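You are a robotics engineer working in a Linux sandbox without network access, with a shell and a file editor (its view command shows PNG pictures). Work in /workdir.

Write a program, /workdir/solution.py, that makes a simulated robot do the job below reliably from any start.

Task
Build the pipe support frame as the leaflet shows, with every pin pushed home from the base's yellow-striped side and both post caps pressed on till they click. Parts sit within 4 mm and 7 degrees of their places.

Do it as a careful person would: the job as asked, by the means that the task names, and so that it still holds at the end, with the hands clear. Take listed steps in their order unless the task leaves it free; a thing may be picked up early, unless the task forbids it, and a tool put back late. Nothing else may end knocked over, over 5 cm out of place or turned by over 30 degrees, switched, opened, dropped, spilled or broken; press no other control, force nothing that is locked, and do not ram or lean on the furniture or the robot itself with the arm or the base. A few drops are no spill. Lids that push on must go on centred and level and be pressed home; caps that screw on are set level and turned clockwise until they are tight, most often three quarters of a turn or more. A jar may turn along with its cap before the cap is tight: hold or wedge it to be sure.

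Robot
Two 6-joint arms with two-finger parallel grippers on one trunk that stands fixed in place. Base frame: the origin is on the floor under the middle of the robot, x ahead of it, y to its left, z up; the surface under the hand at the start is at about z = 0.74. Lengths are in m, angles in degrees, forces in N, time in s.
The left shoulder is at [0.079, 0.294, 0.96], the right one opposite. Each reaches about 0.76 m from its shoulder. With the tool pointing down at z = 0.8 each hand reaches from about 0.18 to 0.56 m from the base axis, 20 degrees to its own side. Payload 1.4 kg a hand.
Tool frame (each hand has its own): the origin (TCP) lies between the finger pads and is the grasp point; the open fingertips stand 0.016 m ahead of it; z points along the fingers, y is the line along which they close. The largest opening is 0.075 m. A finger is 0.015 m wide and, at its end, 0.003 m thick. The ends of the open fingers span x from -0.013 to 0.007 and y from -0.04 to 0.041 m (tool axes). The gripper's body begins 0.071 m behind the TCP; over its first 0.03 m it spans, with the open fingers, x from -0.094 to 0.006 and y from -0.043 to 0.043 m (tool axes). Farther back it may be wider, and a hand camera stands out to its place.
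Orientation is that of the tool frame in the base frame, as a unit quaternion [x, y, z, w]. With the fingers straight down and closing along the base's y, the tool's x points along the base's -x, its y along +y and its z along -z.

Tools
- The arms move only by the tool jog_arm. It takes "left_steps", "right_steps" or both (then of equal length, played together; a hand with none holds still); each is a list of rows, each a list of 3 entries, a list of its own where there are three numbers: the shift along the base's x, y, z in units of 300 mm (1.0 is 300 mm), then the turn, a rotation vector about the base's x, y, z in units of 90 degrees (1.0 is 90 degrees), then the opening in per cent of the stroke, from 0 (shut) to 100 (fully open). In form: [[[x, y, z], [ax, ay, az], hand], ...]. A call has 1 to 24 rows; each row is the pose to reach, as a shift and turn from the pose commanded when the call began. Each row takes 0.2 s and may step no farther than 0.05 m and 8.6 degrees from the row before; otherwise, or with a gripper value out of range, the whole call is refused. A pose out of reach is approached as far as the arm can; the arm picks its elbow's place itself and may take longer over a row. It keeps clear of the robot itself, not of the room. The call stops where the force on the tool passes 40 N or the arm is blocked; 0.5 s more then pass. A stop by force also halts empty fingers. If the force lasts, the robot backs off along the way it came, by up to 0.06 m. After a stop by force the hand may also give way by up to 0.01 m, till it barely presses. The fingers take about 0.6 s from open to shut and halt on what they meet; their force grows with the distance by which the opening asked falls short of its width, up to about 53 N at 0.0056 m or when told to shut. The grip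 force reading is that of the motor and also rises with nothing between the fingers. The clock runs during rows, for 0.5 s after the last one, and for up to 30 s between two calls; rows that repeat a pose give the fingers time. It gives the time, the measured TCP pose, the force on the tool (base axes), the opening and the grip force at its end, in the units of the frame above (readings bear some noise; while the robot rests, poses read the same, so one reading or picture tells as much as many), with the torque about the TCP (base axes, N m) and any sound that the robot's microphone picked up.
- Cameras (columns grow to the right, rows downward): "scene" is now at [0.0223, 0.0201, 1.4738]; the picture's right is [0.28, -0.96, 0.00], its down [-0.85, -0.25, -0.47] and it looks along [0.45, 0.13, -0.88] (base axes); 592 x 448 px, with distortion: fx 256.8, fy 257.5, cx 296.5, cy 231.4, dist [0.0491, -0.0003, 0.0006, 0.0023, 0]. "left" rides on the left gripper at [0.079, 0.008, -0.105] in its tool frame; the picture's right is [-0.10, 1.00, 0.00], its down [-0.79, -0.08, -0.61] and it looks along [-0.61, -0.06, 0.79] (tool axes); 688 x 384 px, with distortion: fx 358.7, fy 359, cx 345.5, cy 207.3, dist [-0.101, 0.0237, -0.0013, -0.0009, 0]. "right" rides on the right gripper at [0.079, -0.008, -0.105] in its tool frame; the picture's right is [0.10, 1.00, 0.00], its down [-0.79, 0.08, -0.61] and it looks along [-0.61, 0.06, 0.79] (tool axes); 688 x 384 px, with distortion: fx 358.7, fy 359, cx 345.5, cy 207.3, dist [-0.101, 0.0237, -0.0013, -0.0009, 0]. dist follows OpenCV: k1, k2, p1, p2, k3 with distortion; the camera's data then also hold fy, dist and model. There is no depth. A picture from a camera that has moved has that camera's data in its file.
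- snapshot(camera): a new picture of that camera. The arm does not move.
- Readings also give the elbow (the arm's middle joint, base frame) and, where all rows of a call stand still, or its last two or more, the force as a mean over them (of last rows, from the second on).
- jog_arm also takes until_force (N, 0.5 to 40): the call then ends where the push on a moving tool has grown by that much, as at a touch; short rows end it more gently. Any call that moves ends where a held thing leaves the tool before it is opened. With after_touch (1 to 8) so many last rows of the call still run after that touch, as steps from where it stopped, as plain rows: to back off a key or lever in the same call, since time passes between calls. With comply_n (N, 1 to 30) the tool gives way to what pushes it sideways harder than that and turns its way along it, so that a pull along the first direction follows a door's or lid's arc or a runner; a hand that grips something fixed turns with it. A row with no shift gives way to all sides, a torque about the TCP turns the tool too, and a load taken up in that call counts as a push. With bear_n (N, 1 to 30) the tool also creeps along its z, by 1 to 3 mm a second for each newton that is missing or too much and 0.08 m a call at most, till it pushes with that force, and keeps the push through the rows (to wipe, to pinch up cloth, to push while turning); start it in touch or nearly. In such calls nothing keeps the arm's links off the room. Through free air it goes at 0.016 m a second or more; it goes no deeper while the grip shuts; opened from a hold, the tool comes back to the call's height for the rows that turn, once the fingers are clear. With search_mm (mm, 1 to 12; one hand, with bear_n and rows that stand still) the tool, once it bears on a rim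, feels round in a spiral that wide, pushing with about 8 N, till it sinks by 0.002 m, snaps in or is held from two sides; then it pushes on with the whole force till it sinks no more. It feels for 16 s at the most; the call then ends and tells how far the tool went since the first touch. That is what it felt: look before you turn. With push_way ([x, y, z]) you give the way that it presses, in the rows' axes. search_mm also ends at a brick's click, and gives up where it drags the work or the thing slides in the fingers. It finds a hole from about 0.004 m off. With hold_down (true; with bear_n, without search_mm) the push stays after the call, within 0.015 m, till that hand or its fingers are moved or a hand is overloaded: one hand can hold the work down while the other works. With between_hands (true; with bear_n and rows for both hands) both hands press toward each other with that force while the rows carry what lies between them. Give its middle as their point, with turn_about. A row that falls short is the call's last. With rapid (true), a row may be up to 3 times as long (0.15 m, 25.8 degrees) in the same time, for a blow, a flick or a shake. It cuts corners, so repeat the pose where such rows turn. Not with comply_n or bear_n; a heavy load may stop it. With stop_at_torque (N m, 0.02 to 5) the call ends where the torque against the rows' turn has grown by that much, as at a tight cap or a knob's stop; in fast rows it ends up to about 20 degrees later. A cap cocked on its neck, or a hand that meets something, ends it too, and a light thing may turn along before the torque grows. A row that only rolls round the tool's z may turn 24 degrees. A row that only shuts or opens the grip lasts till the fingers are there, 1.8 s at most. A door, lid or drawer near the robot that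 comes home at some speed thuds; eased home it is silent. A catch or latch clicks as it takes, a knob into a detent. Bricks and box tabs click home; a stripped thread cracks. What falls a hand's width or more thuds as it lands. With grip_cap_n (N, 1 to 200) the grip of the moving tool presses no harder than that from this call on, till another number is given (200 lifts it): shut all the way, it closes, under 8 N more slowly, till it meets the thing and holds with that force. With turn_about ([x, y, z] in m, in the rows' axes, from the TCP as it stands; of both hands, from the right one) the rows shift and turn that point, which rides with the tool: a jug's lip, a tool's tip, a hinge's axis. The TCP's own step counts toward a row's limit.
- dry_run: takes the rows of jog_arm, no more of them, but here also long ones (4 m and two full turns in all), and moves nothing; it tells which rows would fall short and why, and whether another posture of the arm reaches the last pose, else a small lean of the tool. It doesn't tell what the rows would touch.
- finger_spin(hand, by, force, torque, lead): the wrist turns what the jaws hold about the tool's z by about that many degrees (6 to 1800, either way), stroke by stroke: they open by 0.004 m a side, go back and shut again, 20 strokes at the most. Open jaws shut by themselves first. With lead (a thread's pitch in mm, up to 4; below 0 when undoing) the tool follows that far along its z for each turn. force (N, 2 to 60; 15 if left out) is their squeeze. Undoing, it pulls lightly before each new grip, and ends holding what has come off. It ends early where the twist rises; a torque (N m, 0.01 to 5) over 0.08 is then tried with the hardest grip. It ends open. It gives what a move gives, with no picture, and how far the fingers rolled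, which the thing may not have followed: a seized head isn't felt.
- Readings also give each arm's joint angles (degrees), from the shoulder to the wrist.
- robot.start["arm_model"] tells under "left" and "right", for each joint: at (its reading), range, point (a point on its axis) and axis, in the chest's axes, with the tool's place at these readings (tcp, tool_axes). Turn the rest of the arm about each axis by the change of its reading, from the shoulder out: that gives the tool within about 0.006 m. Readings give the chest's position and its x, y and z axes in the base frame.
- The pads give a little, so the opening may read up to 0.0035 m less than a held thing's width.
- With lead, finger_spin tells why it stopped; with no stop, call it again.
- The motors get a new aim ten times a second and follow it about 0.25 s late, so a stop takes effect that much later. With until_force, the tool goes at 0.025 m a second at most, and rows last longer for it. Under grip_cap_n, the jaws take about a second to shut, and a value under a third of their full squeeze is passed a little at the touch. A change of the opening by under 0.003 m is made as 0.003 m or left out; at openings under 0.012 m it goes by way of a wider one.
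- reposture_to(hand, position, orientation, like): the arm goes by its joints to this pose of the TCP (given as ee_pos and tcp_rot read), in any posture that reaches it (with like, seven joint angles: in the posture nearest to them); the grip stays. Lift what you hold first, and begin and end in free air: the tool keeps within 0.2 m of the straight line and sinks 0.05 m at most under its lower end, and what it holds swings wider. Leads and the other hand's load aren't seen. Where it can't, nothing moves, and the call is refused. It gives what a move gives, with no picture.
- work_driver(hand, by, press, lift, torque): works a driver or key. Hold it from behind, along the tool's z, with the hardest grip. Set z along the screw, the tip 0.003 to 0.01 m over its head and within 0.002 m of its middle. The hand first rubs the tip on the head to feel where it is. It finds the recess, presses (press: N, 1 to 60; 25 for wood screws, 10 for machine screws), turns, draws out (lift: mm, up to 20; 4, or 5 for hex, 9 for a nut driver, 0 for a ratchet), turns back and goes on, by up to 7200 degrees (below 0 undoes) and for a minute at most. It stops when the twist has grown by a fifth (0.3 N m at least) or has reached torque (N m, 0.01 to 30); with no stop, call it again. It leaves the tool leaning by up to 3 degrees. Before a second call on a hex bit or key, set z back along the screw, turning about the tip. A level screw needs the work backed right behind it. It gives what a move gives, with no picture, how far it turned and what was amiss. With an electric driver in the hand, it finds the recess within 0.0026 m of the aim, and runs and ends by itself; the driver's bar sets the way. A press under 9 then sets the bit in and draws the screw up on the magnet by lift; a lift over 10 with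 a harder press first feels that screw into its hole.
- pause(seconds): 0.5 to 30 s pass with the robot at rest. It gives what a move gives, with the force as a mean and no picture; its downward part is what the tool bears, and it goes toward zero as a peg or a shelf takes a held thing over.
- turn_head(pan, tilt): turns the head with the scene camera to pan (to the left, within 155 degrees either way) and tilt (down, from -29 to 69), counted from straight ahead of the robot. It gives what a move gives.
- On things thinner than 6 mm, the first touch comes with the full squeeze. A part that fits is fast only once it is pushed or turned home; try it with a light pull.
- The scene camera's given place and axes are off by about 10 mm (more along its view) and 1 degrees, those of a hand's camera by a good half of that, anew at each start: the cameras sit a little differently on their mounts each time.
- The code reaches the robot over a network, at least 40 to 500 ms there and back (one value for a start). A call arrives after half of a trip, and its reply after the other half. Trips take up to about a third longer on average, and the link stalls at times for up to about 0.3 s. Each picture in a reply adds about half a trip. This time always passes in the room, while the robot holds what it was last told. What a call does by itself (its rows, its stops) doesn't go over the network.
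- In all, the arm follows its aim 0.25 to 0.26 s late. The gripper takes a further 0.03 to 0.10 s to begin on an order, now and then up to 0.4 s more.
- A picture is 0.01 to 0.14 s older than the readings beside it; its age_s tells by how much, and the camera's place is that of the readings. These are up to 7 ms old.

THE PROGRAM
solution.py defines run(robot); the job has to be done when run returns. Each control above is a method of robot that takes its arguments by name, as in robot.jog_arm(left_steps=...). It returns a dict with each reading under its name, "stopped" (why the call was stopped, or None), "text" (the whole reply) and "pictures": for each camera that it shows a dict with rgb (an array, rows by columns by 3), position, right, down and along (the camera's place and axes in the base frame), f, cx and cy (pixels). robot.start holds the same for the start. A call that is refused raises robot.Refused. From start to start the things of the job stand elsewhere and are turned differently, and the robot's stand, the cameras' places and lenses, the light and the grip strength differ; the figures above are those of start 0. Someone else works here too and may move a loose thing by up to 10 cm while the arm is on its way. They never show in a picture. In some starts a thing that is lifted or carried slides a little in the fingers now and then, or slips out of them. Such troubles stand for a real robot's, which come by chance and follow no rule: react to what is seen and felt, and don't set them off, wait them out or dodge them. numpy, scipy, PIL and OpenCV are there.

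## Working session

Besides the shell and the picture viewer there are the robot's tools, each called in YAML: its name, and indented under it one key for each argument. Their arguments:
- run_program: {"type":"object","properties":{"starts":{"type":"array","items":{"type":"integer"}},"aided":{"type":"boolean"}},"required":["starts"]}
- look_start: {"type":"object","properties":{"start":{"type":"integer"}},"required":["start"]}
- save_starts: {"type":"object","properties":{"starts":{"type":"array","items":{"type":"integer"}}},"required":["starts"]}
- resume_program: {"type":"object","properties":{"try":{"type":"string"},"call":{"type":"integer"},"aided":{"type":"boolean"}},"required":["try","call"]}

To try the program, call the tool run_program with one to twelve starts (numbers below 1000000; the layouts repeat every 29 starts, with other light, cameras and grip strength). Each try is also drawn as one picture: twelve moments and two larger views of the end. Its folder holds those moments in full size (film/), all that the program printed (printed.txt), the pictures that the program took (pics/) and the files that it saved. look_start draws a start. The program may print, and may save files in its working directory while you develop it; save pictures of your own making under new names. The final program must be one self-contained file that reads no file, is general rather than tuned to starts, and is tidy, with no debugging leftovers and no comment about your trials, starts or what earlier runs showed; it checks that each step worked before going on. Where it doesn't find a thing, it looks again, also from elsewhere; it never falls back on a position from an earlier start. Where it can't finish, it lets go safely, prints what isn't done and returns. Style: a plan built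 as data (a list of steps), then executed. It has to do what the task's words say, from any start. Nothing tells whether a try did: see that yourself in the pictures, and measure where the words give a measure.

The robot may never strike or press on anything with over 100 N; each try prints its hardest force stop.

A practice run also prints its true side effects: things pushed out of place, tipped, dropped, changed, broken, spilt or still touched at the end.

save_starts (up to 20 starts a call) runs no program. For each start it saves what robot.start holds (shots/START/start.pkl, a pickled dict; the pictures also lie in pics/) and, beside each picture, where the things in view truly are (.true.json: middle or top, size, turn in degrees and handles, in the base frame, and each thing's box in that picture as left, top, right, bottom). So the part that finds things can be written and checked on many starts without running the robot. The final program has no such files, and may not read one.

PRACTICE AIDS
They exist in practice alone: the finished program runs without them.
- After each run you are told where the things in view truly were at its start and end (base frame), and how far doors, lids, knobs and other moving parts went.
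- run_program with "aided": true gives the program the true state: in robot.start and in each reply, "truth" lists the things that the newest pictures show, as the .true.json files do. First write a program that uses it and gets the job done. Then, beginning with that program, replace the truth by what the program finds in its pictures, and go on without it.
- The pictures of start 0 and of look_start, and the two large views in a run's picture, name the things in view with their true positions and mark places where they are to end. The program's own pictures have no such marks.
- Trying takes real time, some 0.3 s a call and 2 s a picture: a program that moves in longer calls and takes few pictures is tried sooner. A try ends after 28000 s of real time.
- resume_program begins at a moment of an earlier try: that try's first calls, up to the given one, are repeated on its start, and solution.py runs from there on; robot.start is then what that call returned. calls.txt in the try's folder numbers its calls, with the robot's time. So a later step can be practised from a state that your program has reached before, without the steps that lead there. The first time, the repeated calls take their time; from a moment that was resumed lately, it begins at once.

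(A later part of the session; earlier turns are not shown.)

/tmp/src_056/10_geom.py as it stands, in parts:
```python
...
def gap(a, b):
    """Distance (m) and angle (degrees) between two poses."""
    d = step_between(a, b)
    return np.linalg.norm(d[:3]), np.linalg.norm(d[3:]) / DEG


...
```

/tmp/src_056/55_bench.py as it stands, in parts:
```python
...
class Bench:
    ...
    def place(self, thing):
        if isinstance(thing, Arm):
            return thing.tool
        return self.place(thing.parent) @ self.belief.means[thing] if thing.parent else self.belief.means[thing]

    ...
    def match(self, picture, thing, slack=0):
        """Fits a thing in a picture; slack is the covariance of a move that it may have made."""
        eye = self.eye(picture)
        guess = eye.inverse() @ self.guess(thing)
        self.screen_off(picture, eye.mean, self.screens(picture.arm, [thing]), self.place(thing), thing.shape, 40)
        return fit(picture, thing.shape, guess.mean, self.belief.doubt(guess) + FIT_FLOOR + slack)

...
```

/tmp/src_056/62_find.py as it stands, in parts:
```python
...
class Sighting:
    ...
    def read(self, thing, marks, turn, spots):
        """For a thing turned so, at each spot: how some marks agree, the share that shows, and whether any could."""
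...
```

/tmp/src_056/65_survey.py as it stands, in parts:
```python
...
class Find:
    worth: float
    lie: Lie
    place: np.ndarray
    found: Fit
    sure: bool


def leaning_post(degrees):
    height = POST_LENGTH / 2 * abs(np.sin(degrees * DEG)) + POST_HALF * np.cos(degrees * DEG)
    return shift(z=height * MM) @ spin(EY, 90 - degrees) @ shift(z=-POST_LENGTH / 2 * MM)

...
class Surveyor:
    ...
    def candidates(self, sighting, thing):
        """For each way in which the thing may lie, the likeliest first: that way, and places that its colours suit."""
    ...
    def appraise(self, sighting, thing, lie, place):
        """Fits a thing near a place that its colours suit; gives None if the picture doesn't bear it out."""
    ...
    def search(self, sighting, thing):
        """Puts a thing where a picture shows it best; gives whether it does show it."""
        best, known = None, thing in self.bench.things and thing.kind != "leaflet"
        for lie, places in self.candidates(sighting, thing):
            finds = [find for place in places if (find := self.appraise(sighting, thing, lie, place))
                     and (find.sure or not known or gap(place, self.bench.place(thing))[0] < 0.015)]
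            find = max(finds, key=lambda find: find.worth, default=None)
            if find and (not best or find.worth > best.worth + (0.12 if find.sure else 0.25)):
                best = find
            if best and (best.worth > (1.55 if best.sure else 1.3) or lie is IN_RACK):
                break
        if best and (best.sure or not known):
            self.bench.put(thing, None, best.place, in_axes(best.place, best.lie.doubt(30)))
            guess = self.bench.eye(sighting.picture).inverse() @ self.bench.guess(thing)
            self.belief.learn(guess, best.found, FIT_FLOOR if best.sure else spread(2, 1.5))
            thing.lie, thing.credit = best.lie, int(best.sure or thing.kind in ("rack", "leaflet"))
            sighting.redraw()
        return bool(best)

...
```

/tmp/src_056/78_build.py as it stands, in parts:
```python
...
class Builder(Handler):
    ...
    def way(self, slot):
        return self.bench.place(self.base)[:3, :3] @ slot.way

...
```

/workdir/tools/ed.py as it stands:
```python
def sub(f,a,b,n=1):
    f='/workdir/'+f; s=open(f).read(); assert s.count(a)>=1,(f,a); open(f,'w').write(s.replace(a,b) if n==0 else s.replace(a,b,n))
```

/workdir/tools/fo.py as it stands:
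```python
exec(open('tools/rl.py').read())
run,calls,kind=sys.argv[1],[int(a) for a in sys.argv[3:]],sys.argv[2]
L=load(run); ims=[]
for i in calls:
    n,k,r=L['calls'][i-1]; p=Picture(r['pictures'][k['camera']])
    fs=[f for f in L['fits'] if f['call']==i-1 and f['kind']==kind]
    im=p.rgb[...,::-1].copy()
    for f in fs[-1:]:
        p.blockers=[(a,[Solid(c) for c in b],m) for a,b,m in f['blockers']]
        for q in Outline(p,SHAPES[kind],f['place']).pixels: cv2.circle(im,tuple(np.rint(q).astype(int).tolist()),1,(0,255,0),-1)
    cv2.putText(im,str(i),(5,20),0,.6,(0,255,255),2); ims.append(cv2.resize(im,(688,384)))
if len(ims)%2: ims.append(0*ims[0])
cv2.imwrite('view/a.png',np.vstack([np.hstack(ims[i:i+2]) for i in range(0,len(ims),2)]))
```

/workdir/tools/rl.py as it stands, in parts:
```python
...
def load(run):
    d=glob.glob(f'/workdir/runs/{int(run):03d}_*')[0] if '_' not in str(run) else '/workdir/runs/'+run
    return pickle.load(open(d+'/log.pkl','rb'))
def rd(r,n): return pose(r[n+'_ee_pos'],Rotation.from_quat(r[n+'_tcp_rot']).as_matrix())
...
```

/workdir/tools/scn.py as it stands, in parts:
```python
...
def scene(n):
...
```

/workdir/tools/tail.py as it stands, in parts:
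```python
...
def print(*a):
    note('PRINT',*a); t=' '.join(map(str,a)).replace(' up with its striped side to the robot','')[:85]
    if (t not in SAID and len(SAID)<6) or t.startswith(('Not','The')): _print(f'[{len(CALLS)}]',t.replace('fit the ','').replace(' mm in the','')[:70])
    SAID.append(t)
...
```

```bash
cd /workdir && cat > /tmp/ed2.py <<'EOF'
import sys
sys.path.insert(0,'tools')
from ed import sub
sub('src/65_survey.py','''    found: Fit
    sure: bool
''','''    found: Fit
    sure: bool

    def beats(self, likelier):
        """Whether it is clearly better than a find of the thing lying in a likelier way."""
        return self.worth > likelier.worth + (0.12 if self.sure else 0.25)
''')
sub('src/65_survey.py','''        best, known = None, thing in self.bench.things and thing.kind != "leaflet"
        for lie, places in self.candidates(sighting, thing):
            finds = [find for place in places if (find := self.appraise(sighting, thing, lie, place))
                     and (find.sure or not known or gap(place, self.bench.place(thing))[0] < 0.015)]
            find = max(finds, key=lambda find: find.worth, default=None)
            if find and (not best or find.worth > best.worth + (0.12 if find.sure else 0.25)):
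                best = find
''','''        best, rivals, known = None, [], thing in self.bench.things and thing.kind != "leaflet"
        for lie, places in self.candidates(sighting, thing):
            finds = [find for place in places if (find := self.appraise(sighting, thing, lie, place))]
            fair = [find for find in finds
                    if (find.sure or not known or gap(find.place, self.bench.place(thing))[0] < 0.015)
                    and all(find.beats(rival) for rival in rivals if gap(find.place, rival.place)[0] < 0.04)]
            rivals += finds
            find = max(fair, key=lambda find: find.worth, default=None)
            if find and (not best or find.beats(best)):
                best = find
''')
EOF
tools/py /tmp/ed2.py; tools/py tools/lint.py; cat tools/svlog.py | head -60; sed -n 1,60p tools/rl.py
```

```text
once []
# dev: trace of the survey; report against the truth when aided
_rate=Sighting.rate; RATED=[0,0]
def rate(self,thing,place):
    r=_rate(self,thing,place); RATED[:]=r; return r
Sighting.rate=rate
_fit=fit; LASTFIT=[None]
def fit(*a,**k):
    LASTFIT[0]=_fit(*a,**k); return LASTFIT[0]
_appraise=Surveyor.appraise; TRIED=[]
def appraise(self,s,thing,lie,place):
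    r=_appraise(self,s,thing,lie,place); f=LASTFIT[0]
    TRIED.append((f.worth+.5*RATED[0]+.3*RATED[1],f'{xyz(place)} y{heading(place):.0f} t{np.degrees(np.arccos(place[2,2].clip(-1,1))):.0f} n{f.points} sup {f.support:.2f} sur {f.surprise:.0f} col {RATED[0]:.2f} sh {RATED[1]:.2f} {"ok" if r else "no"}'))
    return r
Surveyor.appraise=appraise
_search=Surveyor.search
def search(self,s,thing):
    TRIED.clear(); old=thing in self.bench.things; r=_search(self,s,thing)
    if r or old or TRIED: note('  search',s.picture.call+1,thing.kind,'old' if old else 'new','FOUND c%d'%thing.credit if r else 'none',' | '.join(t for _,t in sorted(TRIED,reverse=True)[:2]))
    return r
Surveyor.search=search
_review=Surveyor.review
def review(self,s,thing):
    c=thing.credit; P=self.bench.place(thing); _review(self,s,thing)
    if thing.credit<c: note('  review',thing.kind,xyz(P),c,'->',thing.credit,np.round(_rate(s,thing,P),2))
Surveyor.review=review
traced(Surveyor,'peer_at',lambda s,sh,p:f'{[k for k,v in SHAPES.items() if v is sh][0]} {xyz(p)}')
def report(bench):
    T=[]
    for n,k,r in CALLS[::-1]:
        for t in r.get('truth',[]):
            if t['name'] in KIND and not any(u['name']==t['name'] and np.linalg.norm(np.subtract(u['centre'],t['centre']))<.015 for u in T): T.append(t)
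    if not T: return
    out=[]; used=set(); mid=lambda th:apply(bench.place(th),EZ*MID[th.kind])
    off=np.median([min((t['centre']-mid(th) for t in T if KIND[t['name']]==th.kind),key=np.linalg.norm,default=np.zeros(3)) for th in bench.things if th.kind in MID],axis=0)
    for th in bench.things:
        if th.kind in MID:
            P=bench.place(th); c=mid(th)+off; d,i=min([(np.linalg.norm(t['centre']-c),i) for i,t in enumerate(T) if KIND[t['name']]==th.kind],default=(9,0))
            if d>.03: out.append(f'FALSE {th.kind} {c.round(2).tolist()}'); continue
            used.add(i); per={'base':360,'post':90,'bar':180,'cradle':180,'cap':90,'pin':360}[th.kind]
            dy=wrap(heading(P)-90*(th.kind=='pin')-T[i]['yaw'],per); tilt=np.degrees(np.arccos(P[2,0 if th.kind=='pin' else 2].clip(-1,1)))
            if d>.006 or abs(dy)>4 or abs(tilt-T[i]['tilt'])>4: out.append(f'{th.kind} d{d/MM:.0f} y{dy:.0f} t{tilt:.0f}/{T[i]["tilt"]}')
    out+=[f'MISS {KIND[t["name"]]} {np.round(t["centre"],2).tolist()}' for i,t in enumerate(T) if i not in used]
    out+=[f'{k}:{len(bench.of_kind(k))}' for k in COUNTS if len(bench.of_kind(k))!=COUNTS[k]]+([f'unsure {u}'] if 0<len(u:=[t.kind for t in bench.things if t.credit<1])<6 else [])
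    R=[bench.place(t)[:2,3] for t in bench.of_kind('rack')]
    out+=[f'FALSE holder {xyz(bench.place(h))}' for h in bench.of_kind('holder') if min(np.linalg.norm(np.abs(bench.place(h)[:2,3]-r)-[.13,.066]) for r in R)>.006]
    _print('survey',(off/MM).round(0),sum(n=='snapshot' for n,_,_ in CALLS),'pics','; '.join(out)); note('survey',out)
import sys,pickle,glob,numpy as np
sys.path.insert(0,'/workdir/tools')
from dev import *
np.set_printoptions(precision=1,suppress=True,linewidth=200)
def load(run):
    d=glob.glob(f'/workdir/runs/{int(run):03d}_*')[0] if '_' not in str(run) else '/workdir/runs/'+run
    return pickle.load(open(d+'/log.pkl','rb'))
def rd(r,n): return pose(r[n+'_ee_pos'],Rotation.from_quat(r[n+'_tcp_rot']).as_matrix())
import dev
class _U(pickle.Unpickler):
    def persistent_load(s,i):
        if i.startswith('S:'): return SHAPES[i[2:]]
        if i.startswith('C:'): return getattr(dev,i[2:])
        return (lambda p:np.ones(p.shape[:-1],bool)) if i=='lambda' else None
def state(run,n):
    B,loc=_U(open(f'/workdir/runs/{run}/state_{n}.pkl','rb')).load()
    B.tight=getattr(B,'tight',False)
    for t in B.bench.things: t.lie=getattr(t,'lie',None)
    return B,loc
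def plan_view(bench,extra=(),pts=(),name='a'):
    S=900; im=np.full((int(.85*S),int(1.5*S),3),255,np.uint8); px=lambda p:np.c_[(.75-p[:,1])*S,(.9-p[:,0])*S].astype(np.int32)
    def dr(bodies,col,t=1):
        for P,bulk in bodies:
            for b in bulk: cv2.polylines(im,[cv2.convexHull(px(apply(P,list(itertools.product(*b)))))],True,col,t)
    dr(extra,(200,200,255)); dr([(np.eye(4),ROOM[:1])]+bench.keep_out,(150,150,150)); dr(bench.bodies(bench.things),(0,0,0),2)
    for p in pts: cv2.circle(im,tuple(px(np.array([p]))[0].tolist()),3,(0,160,0),-1)
    cv2.imwrite(f'/workdir/view/{name}.png',cv2.resize(im,None,fx=.7,fy=.7,interpolation=cv2.INTER_AREA))
def fresh(b):
    for a in b.bench.arms: a.parking=shift(0.16,0.5*a.side,1.0)@tool_turn(60*a.side,10)
    return b
def sighting_at(b,L,i):
    """sighting of logged snapshot call i (1-based) with the arms as they stood then"""
    C=L['calls']; bench=b.bench; r=[c[2] for c in C[:i] if 'left_ee_pos' in c[2]][-1]
    for a in bench.arms: a.take_in(r); a.command=a.joints
    name=C[i-1][1]['camera']; arm={'scene':None,'left':bench.arms[0],'right':bench.arms[1]}[name]
    p=Picture(C[i-1][2]['pictures'][name],arm); bench.lenses[name]=p
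    if arm:
        for t in bench.things:
            if t.credit>0 and t.kind!='leaflet': bench.measure(p,t)
    sv=Surveyor(bench); sv.upset=True; sv.casts[arm]=colour_cast(p); return sv,sv.sight(p)
```

```bash
cd /workdir && tools/dv
```

```text
(no output)
```

run_program:
  starts: [457,468,469,470,471,472,473,474,475,476,477,478]

```text
start 457: the program ran to its end; ended at 1304 s after 958 calls; force stops 0; side effects: none; picture: runs/059_start457/film.png
truly, at the start (base frame, m): frame base middle [0.452, -0.045, 0.768], turned 104.0 degrees; frame post middle [0.494, 0.358, 0.835], turned 61.0 degrees; frame pin middle [0.388, 0.332, 0.763], turned -90.0 degrees; frame pin middle [0.388, 0.28, 0.763], turned -90.0 degrees; frame pin middle [0.388, 0.228, 0.763], turned -90.0 degrees; frame crossbar middle [0.245, 0.181, 0.755], turned -93.0 degrees; pipe cradle middle [0.351, 0.149, 0.755], turned 58.0 degrees; frame post middle [0.63, -0.392, 0.835], turned 115.0 degrees; frame pin middle [0.388, -0.268, 0.763], turned -90.0 degrees; frame pin middle [0.388, -0.32, 0.763], turned -90.0 degrees; frame pin middle [0.388, -0.372, 0.763], turned -90.0 degrees; frame crossbar middle [0.286, -0.307, 0.755], turned -80.0 degrees; pipe cradle middle [0.482, -0.35, 0.755], turned 79.0 degrees; post cap middle [0.456, 0.16, 0.751], turned 82.0 degrees; post cap middle [0.578, -0.171, 0.751], turned 86.0 degrees; leaflet middle [0.729, -0.087, 0.873], turned -95.0 degrees
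truly, at the end (base frame, m): frame base middle [0.448, -0.053, 0.768], turned -83.0 degrees; frame post middle [0.435, 0.047, 0.847], turned 97.0 degrees; frame pin middle [0.428, 0.046, 0.886], turned -83.0 degrees; frame pin middle [0.423, 0.045, 0.782], turned -85.0 degrees; frame pin middle [0.453, -0.153, 0.886], turned -83.0 degrees; frame crossbar middle [0.448, -0.053, 0.906], turned -83.0 degrees; pipe cradle middle [0.449, -0.053, 0.924], turned 98.0 degrees; frame post middle [0.46, -0.151, 0.847], turned 97.0 degrees; frame pin middle [0.428, 0.047, 0.816], turned -83.0 degrees; frame pin middle [0.448, -0.153, 0.782], turned -82.0 degrees; frame pin middle [0.453, -0.152, 0.816], turned -84.0 degrees; frame crossbar middle [0.448, -0.053, 0.836], turned -83.0 degrees; pipe cradle middle [0.449, -0.052, 0.854], turned 97.0 degrees; post cap middle [0.435, 0.047, 0.945], turned 97.0 degrees; post cap middle [0.46, -0.151, 0.945], turned 7.0 degrees; lock bolt middle [0.312, 0.544, 0.772], turned -90.0 degrees
[958] The frame is built.
cpu 117 calls 958

start 468: the program ran to its end; ended at 1368 s after 898 calls; force stops 0; side effects: none; picture: runs/059_start468/film.png
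truly, at the start (base frame, m): frame base middle [0.453, 0.024, 0.768], turned -125.0 degrees; frame post middle [0.426, 0.203, 0.835], turned 171.0 degrees; frame pin middle [0.388, 0.382, 0.763], turned -90.0 degrees; frame pin middle [0.388, 0.33, 0.763], turned -90.0 degrees; frame pin middle [0.388, 0.278, 0.763], turned -90.0 degrees; frame crossbar middle [0.257, 0.221, 0.755], turned -85.0 degrees; pipe cradle middle [0.586, 0.355, 0.755], turned -30.0 degrees; frame post middle [0.472, -0.158, 0.835], turned 65.0 degrees; frame pin middle [0.388, -0.218, 0.763], turned -90.0 degrees; frame pin middle [0.388, -0.27, 0.763], turned -90.0 degrees; frame pin middle [0.388, -0.322, 0.763], turned -90.0 degrees; frame crossbar middle [0.251, -0.204, 0.755], turned -97.0 degrees; pipe cradle middle [0.469, -0.4, 0.755], turned -113.0 degrees; post cap middle [0.508, 0.359, 0.751], turned -25.0 degrees; post cap middle [0.308, -0.374, 0.751], turned -152.0 degrees; lock bolt middle [0.312, 0.594, 0.772], turned -90.0 degrees
truly, at the end (base frame, m): frame base middle [0.445, 0.061, 0.768], turned -97.0 degrees; frame post middle [0.457, 0.161, 0.847], turned 173.0 degrees; frame pin middle [0.449, 0.161, 0.816], turned -97.0 degrees; frame pin middle [0.449, 0.162, 0.886], turned -97.0 degrees; frame pin middle [0.444, 0.162, 0.782], turned -97.0 degrees; frame crossbar middle [0.445, 0.061, 0.836], turned -97.0 degrees; pipe cradle middle [0.446, 0.061, 0.854], turned -97.0 degrees; frame post middle [0.434, -0.038, 0.847], turned 173.0 degrees; frame pin middle [0.421, -0.036, 0.782], turned -95.0 degrees; frame pin middle [0.426, -0.037, 0.816], turned -97.0 degrees; frame pin middle [0.426, -0.037, 0.886], turned -95.0 degrees; frame crossbar middle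 [0.446, 0.062, 0.906], turned -97.0 degrees; pipe cradle middle [0.446, 0.062, 0.924], turned -97.0 degrees; post cap middle [0.457, 0.161, 0.945], turned -7.0 degrees; post cap middle [0.434, -0.038, 0.945], turned -97.0 degrees; lock bolt middle [0.312, 0.594, 0.772], turned -90.0 degrees
[898] The frame is built.
cpu 122 calls 898

start 469: the program ran to its end; ended at 2090 s after 1330 calls; force stops 0; side effects: none; picture: runs/059_start469/film.png
truly, at the start (base frame, m): frame base middle [0.371, 0.042, 0.768], turned -88.0 degrees; frame post middle [0.253, -0.049, 0.835], turned 22.0 degrees; frame pin middle [0.338, 0.382, 0.763], turned -90.0 degrees; frame pin middle [0.338, 0.33, 0.763], turned -90.0 degrees; frame pin middle [0.338, 0.278, 0.763], turned -90.0 degrees; frame crossbar middle [0.212, 0.308, 0.755], turned -82.0 degrees; pipe cradle middle [0.484, 0.444, 0.755], turned -131.0 degrees; frame post middle [0.51, -0.056, 0.835], turned -84.0 degrees; frame pin middle [0.338, -0.218, 0.763], turned -90.0 degrees; frame pin middle [0.338, -0.27, 0.763], turned -90.0 degrees; frame pin middle [0.338, -0.322, 0.763], turned -90.0 degrees; frame crossbar middle [0.215, -0.23, 0.755], turned -84.0 degrees; pipe cradle middle [0.605, -0.357, 0.755], turned -59.0 degrees; post cap middle [0.576, 0.376, 0.751], turned 32.0 degrees; post cap middle [0.438, -0.297, 0.751], turned 160.0 degrees; leaflet middle [0.69, 0.106, 0.873], turned -96.0 degrees
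truly, at the end (base frame, m): frame base middle [0.446, 0.06, 0.768], turned -98.0 degrees; frame post middle [0.46, 0.159, 0.847], turned -8.0 degrees; frame pin middle [0.452, 0.16, 0.816], turned -98.0 degrees; frame pin middle [0.423, -0.038, 0.886], turned -99.0 degrees; frame pin middle [0.453, 0.16, 0.886], turned -99.0 degrees; frame crossbar middle [0.446, 0.06, 0.836], turned 81.0 degrees; pipe cradle middle [0.447, 0.061, 0.854], turned -98.0 degrees; frame post middle [0.431, -0.039, 0.847], turned -9.0 degrees; frame pin middle [0.448, 0.161, 0.782], turned -89.0 degrees; frame pin middle [0.419, -0.037, 0.782], turned -89.0 degrees; frame pin middle [0.424, -0.037, 0.816], turned -98.0 degrees; frame crossbar middle [0.446, 0.061, 0.906], turned 82.0 degrees; pipe cradle middle [0.447, 0.06, 0.924], turned 81.0 degrees; post cap middle [0.46, 0.159, 0.945], turned -8.0 degrees; post cap middle [0.431, -0.039, 0.945], turned 171.0 degrees; lock bolt middle [0.262, 0.594, 0.772], turned -90.0 degrees
[476] pin at 30 left post: the left hand can't reach
[1330] The frame is built.
cpu 168 calls 1330

start 470: the program ran to its end; ended at 1476 s after 1107 calls; force stops 0; side effects: none; picture: runs/059_start470/film.png
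truly, at the start (base frame, m): frame base middle [0.434, -0.081, 0.768], turned -99.0 degrees; frame post middle [0.547, 0.02, 0.835], turned 37.0 degrees; frame pin middle [0.388, 0.282, 0.763], turned -90.0 degrees; frame pin middle [0.388, 0.23, 0.763], turned -90.0 degrees; frame pin middle [0.388, 0.178, 0.763], turned -90.0 degrees; frame crossbar middle [0.248, 0.097, 0.755], turned -99.0 degrees; pipe cradle middle [0.544, 0.277, 0.755], turned 2.0 degrees; frame post middle [0.554, -0.187, 0.835], turned 140.0 degrees; frame pin middle [0.388, -0.318, 0.763], turned -90.0 degrees; frame pin middle [0.388, -0.37, 0.763], turned -90.0 degrees; frame pin middle [0.388, -0.422, 0.763], turned -90.0 degrees; frame crossbar middle [0.264, -0.356, 0.755], turned -74.0 degrees; pipe cradle middle [0.443, -0.494, 0.755], turned 2.0 degrees; post cap middle [0.607, 0.156, 0.751], turned 178.0 degrees; lock bolt middle [0.312, 0.494, 0.772], turned -90.0 degrees; lock bolt middle [0.378, 0.494, 0.772], turned -90.0 degrees
truly, at the end (base frame, m): frame base middle [0.446, -0.098, 0.768], turned -80.0 degrees; frame post middle [0.428, 0.0, 0.847], turned 100.0 degrees; frame pin middle [0.421, -0.001, 0.816], turned -78.0 degrees; frame pin middle [0.451, -0.198, 0.781], turned -88.0 degrees; frame pin middle [0.416, -0.001, 0.782], turned -78.0 degrees; frame crossbar middle [0.446, -0.099, 0.906], turned 100.0 degrees; pipe cradle middle [0.447, -0.098, 0.924], turned -80.0 degrees; frame post middle [0.463, -0.196, 0.847], turned -170.0 degrees; frame pin middle [0.456, -0.197, 0.886], turned -80.0 degrees; frame pin middle [0.456, -0.197, 0.816], turned -80.0 degrees; frame pin middle [0.421, -0.001, 0.886], turned -82.0 degrees; frame crossbar middle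 [0.446, -0.098, 0.836], turned -80.0 degrees; pipe cradle middle [0.447, -0.098, 0.854], turned 100.0 degrees; post cap middle [0.463, -0.196, 0.945], turned 101.0 degrees; post cap middle [0.428, 0.0, 0.945], turned -80.0 degrees; lock bolt middle [0.312, 0.494, 0.772], turned -90.0 degrees
[853] cradle on the upper crossbar: a cradle isn't where it was
[966] cap on the right post: a cap isn't where it was
[1107] The frame is built.
cpu 141 calls 1107

start 471: the program ran to its end; ended at 1377 s after 965 calls; force stops 0; side effects: none; picture: runs/059_start471/film.png
truly, at the start (base frame, m): frame base middle [0.504, 0.014, 0.768], turned 134.0 degrees; frame post middle [0.519, 0.473, 0.835], turned 145.0 degrees; frame pin middle [0.438, 0.332, 0.763], turned -90.0 degrees; frame pin middle [0.438, 0.28, 0.763], turned -90.0 degrees; frame pin middle [0.438, 0.228, 0.763], turned -90.0 degrees; frame crossbar middle [0.286, 0.287, 0.755], turned -92.0 degrees; pipe cradle middle [0.62, 0.376, 0.755], turned 131.0 degrees; frame post middle [0.577, -0.342, 0.835], turned 106.0 degrees; frame pin middle [0.438, -0.268, 0.763], turned -90.0 degrees; frame pin middle [0.438, -0.32, 0.763], turned -90.0 degrees; frame pin middle [0.438, -0.372, 0.763], turned -90.0 degrees; frame crossbar middle [0.405, -0.176, 0.755], turned 179.0 degrees; pipe cradle middle [0.537, -0.431, 0.755], turned 56.0 degrees; post cap middle [0.407, 0.43, 0.751], turned 152.0 degrees; post cap middle [0.594, -0.177, 0.751], turned -49.0 degrees
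truly, at the end (base frame, m): frame base middle [0.451, -0.055, 0.768], turned -85.0 degrees; frame post middle [0.46, -0.155, 0.847], turned 5.0 degrees; frame pin middle [0.452, -0.155, 0.886], turned -86.0 degrees; frame pin middle [0.453, -0.156, 0.816], turned -86.0 degrees; frame pin middle [0.434, 0.043, 0.886], turned -85.0 degrees; frame crossbar middle [0.451, -0.055, 0.906], turned -85.0 degrees; pipe cradle middle [0.451, -0.054, 0.924], turned 96.0 degrees; frame post middle [0.441, 0.044, 0.847], turned 95.0 degrees; frame pin middle [0.447, -0.156, 0.782], turned -77.0 degrees; frame pin middle [0.434, 0.044, 0.816], turned -84.0 degrees; frame pin middle [0.429, 0.043, 0.782], turned -85.0 degrees; frame crossbar middle [0.451, -0.055, 0.836], turned 95.0 degrees; pipe cradle middle [0.452, -0.056, 0.854], turned 96.0 degrees; post cap middle [0.441, 0.044, 0.945], turned -175.0 degrees; post cap middle [0.46, -0.155, 0.945], turned 95.0 degrees; lock bolt middle [0.362, 0.544, 0.772], turned -90.0 degrees
[965] The frame is built.
cpu 130 calls 965

start 472: the program ran to its end; ended at 1532 s after 924 calls; force stops 0; side effects: none; picture: runs/059_start472/film.png
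truly, at the start (base frame, m): frame base middle [0.357, -0.011, 0.768], turned -107.0 degrees; frame post middle [0.629, 0.226, 0.835], turned -159.0 degrees; frame pin middle [0.338, 0.332, 0.763], turned -90.0 degrees; frame pin middle [0.338, 0.28, 0.763], turned -90.0 degrees; frame pin middle [0.338, 0.228, 0.763], turned -90.0 degrees; frame crossbar middle [0.22, 0.295, 0.755], turned -79.0 degrees; pipe cradle middle [0.426, 0.465, 0.755], turned -161.0 degrees; frame post middle [0.582, -0.376, 0.835], turned 105.0 degrees; frame pin middle [0.338, -0.268, 0.763], turned -90.0 degrees; frame pin middle [0.338, -0.32, 0.763], turned -90.0 degrees; frame pin middle [0.338, -0.372, 0.763], turned -90.0 degrees; frame crossbar middle [0.218, -0.312, 0.755], turned -79.0 degrees; pipe cradle middle [0.481, -0.419, 0.755], turned -145.0 degrees; post cap middle [0.317, 0.396, 0.751], turned -83.0 degrees; post cap middle [0.46, -0.336, 0.751], turned 93.0 degrees; leaflet middle [0.633, -0.121, 0.873], turned -89.0 degrees
truly, at the end (base frame, m): frame base middle [0.443, -0.051, 0.768], turned -82.0 degrees; frame post middle [0.429, 0.048, 0.847], turned -172.0 degrees; frame pin middle [0.421, 0.047, 0.816], turned -81.0 degrees; frame pin middle [0.417, 0.047, 0.782], turned -90.0 degrees; frame pin middle [0.421, 0.046, 0.886], turned -81.0 degrees; frame crossbar middle [0.443, -0.052, 0.836], turned 98.0 degrees; pipe cradle middle [0.444, -0.052, 0.924], turned 98.0 degrees; frame post middle [0.456, -0.15, 0.847], turned 98.0 degrees; frame pin middle [0.444, -0.152, 0.782], turned -81.0 degrees; frame pin middle [0.448, -0.151, 0.886], turned -83.0 degrees; frame pin middle [0.449, -0.151, 0.816], turned -85.0 degrees; frame crossbar middle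 [0.443, -0.052, 0.906], turned 98.0 degrees; pipe cradle middle [0.443, -0.051, 0.854], turned -82.0 degrees; post cap middle [0.429, 0.048, 0.945], turned -172.0 degrees; post cap middle [0.456, -0.15, 0.945], turned 98.0 degrees; lock bolt middle [0.262, 0.544, 0.772], turned -90.0 degrees
[924] The frame is built.
cpu 117 calls 924

start 473: the program ran to its end; ended at 1439 s after 1075 calls; force stops 0; side effects: none; picture: runs/059_start473/film.png
truly, at the start (base frame, m): frame base middle [0.349, 0.084, 0.768], turned -15.0 degrees; frame post middle [0.432, 0.416, 0.835], turned -177.0 degrees; frame pin middle [0.338, 0.382, 0.763], turned -90.0 degrees; frame pin middle [0.338, 0.33, 0.763], turned -90.0 degrees; frame pin middle [0.338, 0.278, 0.763], turned -90.0 degrees; frame crossbar middle [0.234, 0.312, 0.755], turned -90.0 degrees; pipe cradle middle [0.493, 0.427, 0.755], turned -114.0 degrees; frame post middle [0.643, -0.369, 0.835], turned 165.0 degrees; frame pin middle [0.338, -0.218, 0.763], turned -90.0 degrees; frame pin middle [0.338, -0.27, 0.763], turned -90.0 degrees; frame pin middle [0.338, -0.322, 0.763], turned -90.0 degrees; frame crossbar middle [0.212, -0.255, 0.755], turned -84.0 degrees; pipe cradle middle [0.451, -0.297, 0.755], turned 18.0 degrees; post cap middle [0.541, 0.246, 0.751], turned 113.0 degrees; post cap middle [0.31, -0.065, 0.751], turned -167.0 degrees; leaflet middle [0.643, -0.011, 0.873], turned -87.0 degrees
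truly, at the end (base frame, m): frame base middle [0.441, 0.06, 0.768], turned -98.0 degrees; frame post middle [0.455, 0.159, 0.847], turned 82.0 degrees; frame pin middle [0.448, 0.16, 0.886], turned -99.0 degrees; frame pin middle [0.442, 0.16, 0.782], turned -98.0 degrees; frame pin middle [0.447, 0.16, 0.816], turned -98.0 degrees; frame crossbar middle [0.441, 0.06, 0.836], turned -98.0 degrees; pipe cradle middle [0.441, 0.059, 0.854], turned -98.0 degrees; frame post middle [0.427, -0.039, 0.847], turned -98.0 degrees; frame pin middle [0.42, -0.039, 0.816], turned -97.0 degrees; frame pin middle [0.42, -0.038, 0.886], turned -98.0 degrees; frame pin middle [0.415, -0.038, 0.782], turned -90.0 degrees; frame crossbar middle [0.441, 0.059, 0.906], turned 82.0 degrees; pipe cradle middle [0.441, 0.059, 0.924], turned 82.0 degrees; post cap middle [0.427, -0.039, 0.945], turned 172.0 degrees; post cap middle [0.455, 0.159, 0.945], turned 82.0 degrees; lock bolt middle [0.262, 0.594, 0.772], turned -90.0 degrees
[1075] The frame is built.
cpu 124 calls 1075

start 474: the program ran to its end; ended at 1715 s after 1063 calls; force stops 0; side effects: none; picture: runs/059_start474/film.png
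truly, at the start (base frame, m): frame base middle [0.389, -0.067, 0.768], turned 31.0 degrees; frame post middle [0.634, 0.18, 0.799], turned -11.0 degrees; frame pin middle [0.388, 0.282, 0.763], turned -90.0 degrees; frame pin middle [0.388, 0.23, 0.763], turned -90.0 degrees; frame pin middle [0.388, 0.178, 0.763], turned -90.0 degrees; frame crossbar middle [0.277, 0.231, 0.755], turned -94.0 degrees; pipe cradle middle [0.586, 0.326, 0.755], turned 13.0 degrees; frame post middle [0.363, -0.248, 0.835], turned -86.0 degrees; frame pin middle [0.388, -0.318, 0.763], turned -90.0 degrees; frame pin middle [0.388, -0.37, 0.763], turned -90.0 degrees; frame pin middle [0.388, -0.422, 0.763], turned -90.0 degrees; frame crossbar middle [0.237, -0.378, 0.755], turned -87.0 degrees; pipe cradle middle [0.351, -0.482, 0.755], turned -135.0 degrees; post cap middle [0.588, 0.42, 0.751], turned -31.0 degrees; post cap middle [0.625, -0.465, 0.751], turned -134.0 degrees; lock bolt middle [0.312, 0.494, 0.772], turned -90.0 degrees
truly, at the end (base frame, m): frame base middle [0.435, -0.094, 0.768], turned -82.0 degrees; frame post middle [0.449, -0.194, 0.847], turned -82.0 degrees; frame pin middle [0.442, -0.195, 0.886], turned -82.0 degrees; frame pin middle [0.415, 0.004, 0.886], turned -81.0 degrees; frame pin middle [0.441, -0.195, 0.816], turned -82.0 degrees; frame crossbar middle [0.436, -0.095, 0.906], turned -82.0 degrees; pipe cradle middle [0.437, -0.095, 0.924], turned -82.0 degrees; frame post middle [0.422, 0.005, 0.847], turned -82.0 degrees; frame pin middle [0.41, 0.004, 0.782], turned -81.0 degrees; frame pin middle [0.437, -0.195, 0.782], turned -81.0 degrees; frame pin middle [0.414, 0.004, 0.816], turned -84.0 degrees; frame crossbar middle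 [0.436, -0.095, 0.836], turned 98.0 degrees; pipe cradle middle [0.437, -0.095, 0.854], turned -82.0 degrees; post cap middle [0.449, -0.194, 0.945], turned 98.0 degrees; post cap middle [0.422, 0.005, 0.945], turned -82.0 degrees; lock bolt middle [0.312, 0.494, 0.772], turned -90.0 degrees
[106] set the base: the left hand can't reach
[205] right post: a post has moved
[260] right post: stopped in row 5 (left hand): the held thing left the tool
[761] upper crossbar: a bar isn't where it was
[1063] The frame is built.
cpu 149 calls 1063

start 475: the program ran to its end; ended at 1745 s after 1066 calls; force stops 0; side effects: none; picture: runs/059_start475/film.png
truly, at the start (base frame, m): frame base middle [0.514, 0.089, 0.768], turned 88.0 degrees; frame post middle [0.65, 0.326, 0.835], turned 115.0 degrees; frame pin middle [0.388, 0.382, 0.763], turned -90.0 degrees; frame pin middle [0.388, 0.33, 0.763], turned -90.0 degrees; frame pin middle [0.388, 0.278, 0.763], turned -90.0 degrees; frame crossbar middle [0.287, 0.311, 0.755], turned -91.0 degrees; pipe cradle middle [0.525, 0.358, 0.755], turned 103.0 degrees; frame post middle [0.489, -0.094, 0.835], turned 81.0 degrees; frame pin middle [0.388, -0.218, 0.763], turned -90.0 degrees; frame pin middle [0.388, -0.27, 0.763], turned -90.0 degrees; frame pin middle [0.388, -0.322, 0.763], turned -90.0 degrees; frame crossbar middle [0.287, -0.176, 0.755], turned -100.0 degrees; pipe cradle middle [0.677, -0.332, 0.755], turned 97.0 degrees; post cap middle [0.315, 0.489, 0.751], turned 106.0 degrees; post cap middle [0.427, -0.126, 0.751], turned 171.0 degrees
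truly, at the end (base frame, m): frame base middle [0.446, 0.052, 0.768], turned -99.0 degrees; frame post middle [0.461, 0.151, 0.847], turned 81.0 degrees; frame pin middle [0.454, 0.151, 0.816], turned -99.0 degrees; frame pin middle [0.418, -0.045, 0.782], turned -100.0 degrees; frame pin middle [0.449, 0.153, 0.782], turned -109.0 degrees; frame crossbar middle [0.446, 0.053, 0.836], turned -99.0 degrees; pipe cradle middle [0.446, 0.052, 0.854], turned 81.0 degrees; frame post middle [0.43, -0.046, 0.847], turned 81.0 degrees; frame pin middle [0.454, 0.152, 0.886], turned -99.0 degrees; frame pin middle [0.422, -0.046, 0.816], turned -97.0 degrees; frame pin middle [0.422, -0.045, 0.886], turned -98.0 degrees; frame crossbar middle [0.446, 0.052, 0.906], turned -99.0 degrees; pipe cradle middle [0.446, 0.052, 0.924], turned -99.0 degrees; post cap middle [0.461, 0.151, 0.945], turned -99.0 degrees; post cap middle [0.43, -0.046, 0.945], turned 171.0 degrees; lock bolt middle [0.312, 0.594, 0.772], turned -90.0 degrees
[63] set the base: a bar isn't where it was
[1066] The frame is built.
cpu 151 calls 1066

start 476: the program ran to its end; ended at 1460 s after 1051 calls; force stops 0; side effects: none; picture: runs/059_start476/film.png
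truly, at the start (base frame, m): frame base middle [0.395, -0.001, 0.768], turned 102.0 degrees; frame post middle [0.431, 0.385, 0.835], turned -130.0 degrees; frame pin middle [0.338, 0.332, 0.763], turned -90.0 degrees; frame pin middle [0.338, 0.28, 0.763], turned -90.0 degrees; frame pin middle [0.338, 0.228, 0.763], turned -90.0 degrees; frame crossbar middle [0.241, 0.226, 0.755], turned -80.0 degrees; pipe cradle middle [0.52, 0.295, 0.755], turned 40.0 degrees; frame post middle [0.517, -0.005, 0.835], turned 98.0 degrees; frame pin middle [0.338, -0.268, 0.763], turned -90.0 degrees; frame pin middle [0.338, -0.32, 0.763], turned -90.0 degrees; frame pin middle [0.338, -0.372, 0.763], turned -90.0 degrees; frame crossbar middle [0.217, -0.324, 0.755], turned -86.0 degrees; pipe cradle middle [0.622, -0.215, 0.755], turned -18.0 degrees; post cap middle [0.517, 0.166, 0.751], turned 61.0 degrees; post cap middle [0.586, -0.356, 0.751], turned -52.0 degrees; leaflet middle [0.684, 0.049, 0.873], turned -95.0 degrees
truly, at the end (base frame, m): frame base middle [0.457, -0.054, 0.768], turned -82.0 degrees; frame post middle [0.471, -0.153, 0.847], turned 98.0 degrees; frame pin middle [0.437, 0.044, 0.886], turned -82.0 degrees; frame pin middle [0.436, 0.044, 0.816], turned -81.0 degrees; frame pin middle [0.432, 0.043, 0.782], turned -82.0 degrees; frame crossbar middle [0.457, -0.054, 0.906], turned -82.0 degrees; pipe cradle middle [0.458, -0.054, 0.924], turned -82.0 degrees; frame post middle [0.444, 0.045, 0.847], turned 98.0 degrees; frame pin middle [0.459, -0.155, 0.782], turned -74.0 degrees; frame pin middle [0.463, -0.154, 0.816], turned -82.0 degrees; frame pin middle [0.464, -0.155, 0.886], turned -80.0 degrees; frame crossbar middle [0.458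, -0.054, 0.836], turned -82.0 degrees; pipe cradle middle [0.459, -0.053, 0.854], turned -82.0 degrees; post cap middle [0.444, 0.045, 0.945], turned 98.0 degrees; post cap middle [0.471, -0.153, 0.945], turned 8.0 degrees; lock bolt middle [0.262, 0.544, 0.772], turned -90.0 degrees
[1051] The frame is built.
cpu 124 calls 1051

start 477: the program ran to its end; ended at 1946 s after 1210 calls; force stops 0; side effects: none; picture: runs/059_start477/film.png
truly, at the start (base frame, m): frame base middle [0.44, 0.103, 0.768], turned -94.0 degrees; frame post middle [0.55, 0.198, 0.835], turned -130.0 degrees; frame pin middle [0.388, 0.432, 0.763], turned -90.0 degrees; frame pin middle [0.388, 0.38, 0.763], turned -90.0 degrees; frame pin middle [0.388, 0.328, 0.763], turned -90.0 degrees; frame crossbar middle [0.281, 0.329, 0.755], turned -85.0 degrees; pipe cradle middle [0.595, 0.472, 0.755], turned 144.0 degrees; frame post middle [0.545, -0.301, 0.835], turned -105.0 degrees; frame pin middle [0.388, -0.168, 0.763], turned -90.0 degrees; frame pin middle [0.388, -0.22, 0.763], turned -90.0 degrees; frame pin middle [0.388, -0.272, 0.763], turned -90.0 degrees; frame crossbar middle [0.27, -0.235, 0.755], turned -96.0 degrees; pipe cradle middle [0.634, -0.29, 0.755], turned 135.0 degrees; post cap middle [0.352, 0.554, 0.751], turned 169.0 degrees; post cap middle [0.529, -0.075, 0.751], turned -96.0 degrees; leaflet middle [0.713, 0.198, 0.873], turned -87.0 degrees
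truly, at the end (base frame, m): frame base middle [0.44, 0.104, 0.768], turned -94.0 degrees; frame post middle [0.447, 0.203, 0.847], turned -94.0 degrees; frame pin middle [0.424, 0.004, 0.816], turned -94.0 degrees; frame pin middle [0.439, 0.204, 0.886], turned -94.0 degrees; frame pin middle [0.42, 0.004, 0.782], turned -96.0 degrees; frame crossbar middle [0.44, 0.104, 0.836], turned 86.0 degrees; pipe cradle middle [0.441, 0.103, 0.854], turned -94.0 degrees; frame post middle [0.432, 0.004, 0.847], turned 176.0 degrees; frame pin middle [0.435, 0.204, 0.782], turned -91.0 degrees; frame pin middle [0.425, 0.004, 0.886], turned -93.0 degrees; frame pin middle [0.44, 0.204, 0.816], turned -97.0 degrees; frame crossbar middle [0.44, 0.104, 0.906], turned -94.0 degrees; pipe cradle middle [0.441, 0.104, 0.924], turned -94.0 degrees; post cap middle [0.447, 0.203, 0.945], turned -95.0 degrees; post cap middle [0.432, 0.004, 0.945], turned -94.0 degrees; lock bolt middle [0.312, 0.644, 0.772], turned -90.0 degrees
[143] right post: stopped in row 3 (right hand): the held thing left the too
[171] right post: stopped in row 6 (left hand): the held thing left the tool
[886] upper crossbar: a bar has moved
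[1210] The frame is built.
cpu 162 calls 1210

start 478: the program ran to its end; ended at 1503 s after 1026 calls; force stops 0; side effects: none; picture: runs/059_start478/film.png
truly, at the start (base frame, m): frame base middle [0.573, -0.053, 0.768], turned -98.0 degrees; frame post middle [0.672, 0.25, 0.835], turned -106.0 degrees; frame pin middle [0.488, 0.282, 0.763], turned -90.0 degrees; frame pin middle [0.488, 0.23, 0.763], turned -90.0 degrees; frame pin middle [0.488, 0.178, 0.763], turned -90.0 degrees; frame crossbar middle [0.343, 0.107, 0.755], turned -96.0 degrees; pipe cradle middle [0.381, 0.358, 0.755], turned -9.0 degrees; frame post middle [0.405, -0.109, 0.835], turned 67.0 degrees; frame pin middle [0.488, -0.318, 0.763], turned -90.0 degrees; frame pin middle [0.488, -0.37, 0.763], turned -90.0 degrees; frame pin middle [0.488, -0.422, 0.763], turned -90.0 degrees; frame crossbar middle [0.381, -0.378, 0.755], turned -81.0 degrees; pipe cradle middle [0.434, -0.216, 0.755], turned -168.0 degrees; post cap middle [0.574, 0.213, 0.751], turned -150.0 degrees; post cap middle [0.577, -0.241, 0.751], turned 59.0 degrees; lock bolt middle [0.412, 0.494, 0.772], turned -90.0 degrees
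truly, at the end (base frame, m): frame base middle [0.441, -0.098, 0.768], turned -83.0 degrees; frame post middle [0.453, -0.197, 0.847], turned -173.0 degrees; frame pin middle [0.446, -0.198, 0.886], turned -83.0 degrees; frame pin middle [0.446, -0.198, 0.816], turned -82.0 degrees; frame pin middle [0.422, 0.0, 0.886], turned -84.0 degrees; frame crossbar middle [0.442, -0.098, 0.906], turned -83.0 degrees; pipe cradle middle [0.442, -0.099, 0.924], turned -82.0 degrees; frame post middle [0.43, 0.001, 0.847], turned 7.0 degrees; frame pin middle [0.417, 0.0, 0.782], turned -82.0 degrees; frame pin middle [0.422, 0.001, 0.816], turned -84.0 degrees; frame pin middle [0.441, -0.198, 0.782], turned -81.0 degrees; frame crossbar middle [0.442, -0.098, 0.836], turned 97.0 degrees; pipe cradle middle [0.442, -0.097, 0.854], turned -83.0 degrees; post cap middle [0.43, 0.001, 0.945], turned -173.0 degrees; post cap middle [0.453, -0.197, 0.945], turned 96.0 degrees; lock bolt middle [0.412, 0.494, 0.772], turned -90.0 degrees
[1026] The frame is built.
cpu 115 calls 1026
```

```bash
cd /workdir; grep -E "inspect -> pin at 30|take .* pin" runs/059_start475/notes.txt | head -14; grep -E "fit .* pin " runs/059_start475/notes.txt | tail -14 | head -6
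```

```text
[315] take left pin cost 1.4 hold 18 [-36.   0.   5.] lean 25 twin 0 cant 0 way 0
[399]   inspect -> pin at 30 mm in the left post [0.3 0.2 1.8]
[399] take left pin cost 1.4 hold 18 [-36.   0.   5.] lean 25 twin 0 cant 0 way 0
[441]   inspect -> pin at 30 mm in the right post [0.1 0.1 1.1]
[441] take left pin cost 1.7 hold 19 [-36.   0.   5.] lean 30 twin 0 cant 0 way 0
[492] take right pin cost 3.3 hold 29 [-34.    0.    7.5] lean 20 twin 0 cant 0 way 0
[691] take right pin cost 2.6 hold 31 [-34.    0.    7.5] lean 30 twin 0 cant 0 way 0
[741] take right pin cost 2.5 hold 30 [-34.    0.    7.5] lean 25 twin 0 cant 0 way 0
[1045]   inspect -> pin at 30 mm in the left post [0.6 0.4 1.7]
[1048]   inspect -> pin at 30 mm in the right post [0.2 0.3 2.7]
[784]    fit 784 right pin  n139 sup 0.64 sur 8.1 fr 1.4 [-0.9 -1.1  0.8 -0.  -2.9  2.1]
[784]    fit 784 right pin  n139 sup 0.64 sur 8.1 fr 1.4 [-0.9 -1.1  0.8 -0.  -2.9  2.1]
[1045]    fit 1045 right pin  n151 sup 0.75 sur 5.1 fr 0.0 [-1.   0.2 -0.4 -0.   0.3 -1.2]
[1045]    fit 1045 right pin  n151 sup 0.75 sur 5.1 fr 0.0 [-1.   0.2 -0.4 -0.   0.3 -1.2]
[1048]    fit 1048 right pin  n139 sup 0.71 sur 6.6 fr 0.0 [-0.8 -0.6  0.1 -0.  -0.9  1.6]
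[1048]    fit 1048 right pin  n139 sup 0.71 sur 6.6 fr 0.0 [-0.8 -0.6  0.1 -0.  -0.9  1.6]
```

```bash
cd /workdir && cat > /tmp/k.py <<'EOF'
exec(open('tools/rl.py').read())
import re
for run in ('059_start475','059_start469','059_start476'):
    L=load(run); C=L['calls']; N=open(f'runs/{run}/notes.txt').read().split('\n')
    pin=None
    for l in N:
        m=re.match(r'\[(\d+)\]',l)
        if not m: continue
        i=int(m[1])
        if (k:=re.search(r'take (\w+) (\w+)',l)): arm,kind=k[1],k[2]
        if 'pinch' in l and 'kind' in dir() and kind=='pin': pick=i
        if 'probe ->' in l and 'kind' in dir() and kind=='pin': ins=i
        if 'inspect -> pin at 30' in l and i<700:
            R=lambda j:[rd(c[2],arm) for c in C[:j] if 'left_ee_pos' in c[2]][-1][:3,:3]
            D=R(ins)@R(pick).T
            print(run,l[l.index('pin at'):],'rack axis ->',np.round(D@[1,0,0],2),'up ->',np.round(D@[0,0,1],2),'roll',round(np.degrees(np.arccos((D@[0,0,1])[2]))))
EOF
tools/py /tmp/k.py; ls runs/059_start475/pics | grep -E "^10[3-6].*png"
```

```text
059_start475 pin at 30 mm in the left post [0.3 0.2 1.8] rack axis -> [ 1.  -0.2  0. ] up -> [0.2 0.8 0.5] roll 59
059_start475 pin at 30 mm in the right post [0.1 0.1 1.1] rack axis -> [ 1.  -0.2 -0. ] up -> [0.2 0.9 0.5] roll 63
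059_start469 pin at 30 mm in the left post [0.4 0.8 4.1] rack axis -> [ 0.1 -0.5 -0.8] up -> [-0.2 -0.8  0.5] roll 59
059_start469 pin at 30 mm in the right post [10.2  1.   0.5] rack axis -> [ 1.  -0.1  0. ] up -> [-0.1 -0.9  0.3] roll 71
059_start469 pin at 30 mm in the right post [0.1 0.3 2.9] rack axis -> [0.8 0.3 0.5] up -> [-0.6  0.6  0.6] roll 54
059_start476 pin at 30 mm in the left post [15.9  0.7  2.9] rack axis -> [ 1.   0.2 -0. ] up -> [-0.2  0.9  0.3] roll 71
059_start476 pin at 30 mm in the left post [0.3 0.6 1.2] rack axis -> [0.7 0.1 0.8] up -> [-0.7 -0.1  0.7] roll 49
059_start476 pin at 30 mm in the right post [0.5 0.7 2.6] rack axis -> [ 1.   0.1 -0. ] up -> [ 0.1 -0.9  0.5] roll 61
1031_left.png
1034_left.png
104_left.png
1051_left.png
1054_left.png
1056_left.png
106_left.png
```

```bash
cd /workdir && tools/py tools/fo.py 059_start475 pin 1045 1048; tools/py - <<'EOF'
import json,glob
d=json.load(open(sorted(glob.glob('/workdir/shots/0/*scene.true.json')+glob.glob('/workdir/shots/0/pics/*scene.true.json'))[0]))
t=d if isinstance(d,list) else d.get('truth',d)
print([x for x in (t if isinstance(t,list) else t.values()) if 'pin' in str(x)][0])
EOF
```

```text
[{'name': 'frame base', 'centre': [0.395, 0.111, 0.768], 'size': [0.28, 0.11, 0.057], 'yaw': -85.0, 'tilt': 0, 'foot_top_z': [0.74, 0.797], 'box': [257, 215, 345, 261]}, {'name': 'frame post', 'centre': [0.61, 0.325, 0.835], 'size': [0.03, 0.03, 0.19], 'yaw': -10.0, 'tilt': 0, 'foot_top_z': [0.74, 0.93], 'box': [250, 135, 256, 155]}, {'name': 'frame pin', 'centre': [0.338, 0.432, 0.763], 'size': [0.018, 0.018, 0.084], 'yaw': -90.0, 'tilt': 90, 'foot_top_z': [0.754, 0.772], 'box': [195, 215, 210, 237]}, {'name': 'frame pin', 'centre': [0.338, 0.38, 0.763], 'size': [0.018, 0.018, 0.084], 'yaw': -90.0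, 'tilt': 90, 'foot_top_z': [0.754, 0.772], 'box': [210, 218, 224, 241]}, {'name': 'frame pin', 'centre': [0.338, 0.328, 0.763], 'size': [0.018, 0.018, 0.084], 'yaw': -90.0, 'tilt': 90, 'foot_top_z': [0.754, 0.772], 'box': [225, 222, 239, 245]}, {'name': 'frame crossbar', 'centre': [0.22, 0.391, 0.755], 'size': [0.24, 0.04, 0.03], 'yaw': -92.0, 'tilt': 0, 'foot_top_z': [0.74, 0.77], 'box': [186, 251, 239, 281]}, {'name': 'pipe cradle', 'centre': [0.5, 0.008, 0.755], 'size': [0.044, 0.039, 0.03], 'yaw': -98.0, 'tilt': 0, 'foot_top_z': [0.74, 0.77], 'box': [332, 207, 348, 226]}, {'name': 'frame post', 'centre': [0.277, 0.049, 0.835], 'size': [0.03, 0.03, 0.19], 'yaw': -22.0, 'tilt': 0, 'foot_top_z': [0.74, 0.93], 'box': [305, 243, 325, 282]}, {'name': 'frame pin', 'centre': [0.338, -0.168, 0.763], 'size': [0.018, 0.018, 0.084], 'yaw': -90.0, 'tilt': 90, 'foot_top_z': [0.754, 0.772]}, {'name': 'frame pin', 'centre': [0.338, -0.22, 0.763], 'size': [0.018, 0.018, 0.084], 'yaw': -90.0, 'tilt': 90, 'foot_top_z': [0.754, 0.772], 'box': [404, 266, 412, 295]}, {'name': 'frame pin', 'centre': [0.338, -0.272, 0.763], 'size': [0.018, 0.018, 0.084], 'yaw': -90.0, 'tilt': 90, 'foot_top_z': [0.754, 0.772], 'box': [423, 271, 431, 300]}, {'name': 'frame crossbar', 'centre': [0.192, -0.169, 0.755], 'size': [0.24, 0.04, 0.03], 'yaw': -87.0, 'tilt': 0, 'foot_top_z': [0.74, 0.77], 'box': [338, 307, 434, 344]}, {'name': 'pipe cradle', 'centre': [0.494, -0.285, 0.755], 'size': [0.044, 0.039, 0.03], 'yaw': 135.0, 'tilt': 0, 'foot_top_z': [0.74, 0.77], 'box': [421, 231, 445, 250]}, {'name': 'post cap', 'centre': [0.512, 0.415, 0.751], 'size': [0.036, 0.036, 0.023], 'yaw': 144.0, 'tilt': 0, 'foot_top_z': [0.74, 0.763], 'box': [223, 180, 237, 193]}, {'name': 'post cap', 'centre': [0.291, -0.072, 0.751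], 'size': [0.036, 0.036, 0.023], 'yaw': 92.0, 'tilt': 0, 'foot_top_z': [0.74, 0.763], 'box': [346, 273, 361, 289]}, {'name': 'leaflet', 'centre': [0.689, 0.051, 0.873], 'size': [0.42, 0.193, 0.265], 'yaw': -99.0, 'tilt': 0, 'foot_top_z': [0.74, 1.005], 'box': [282, 79, 434, 203]}]
```

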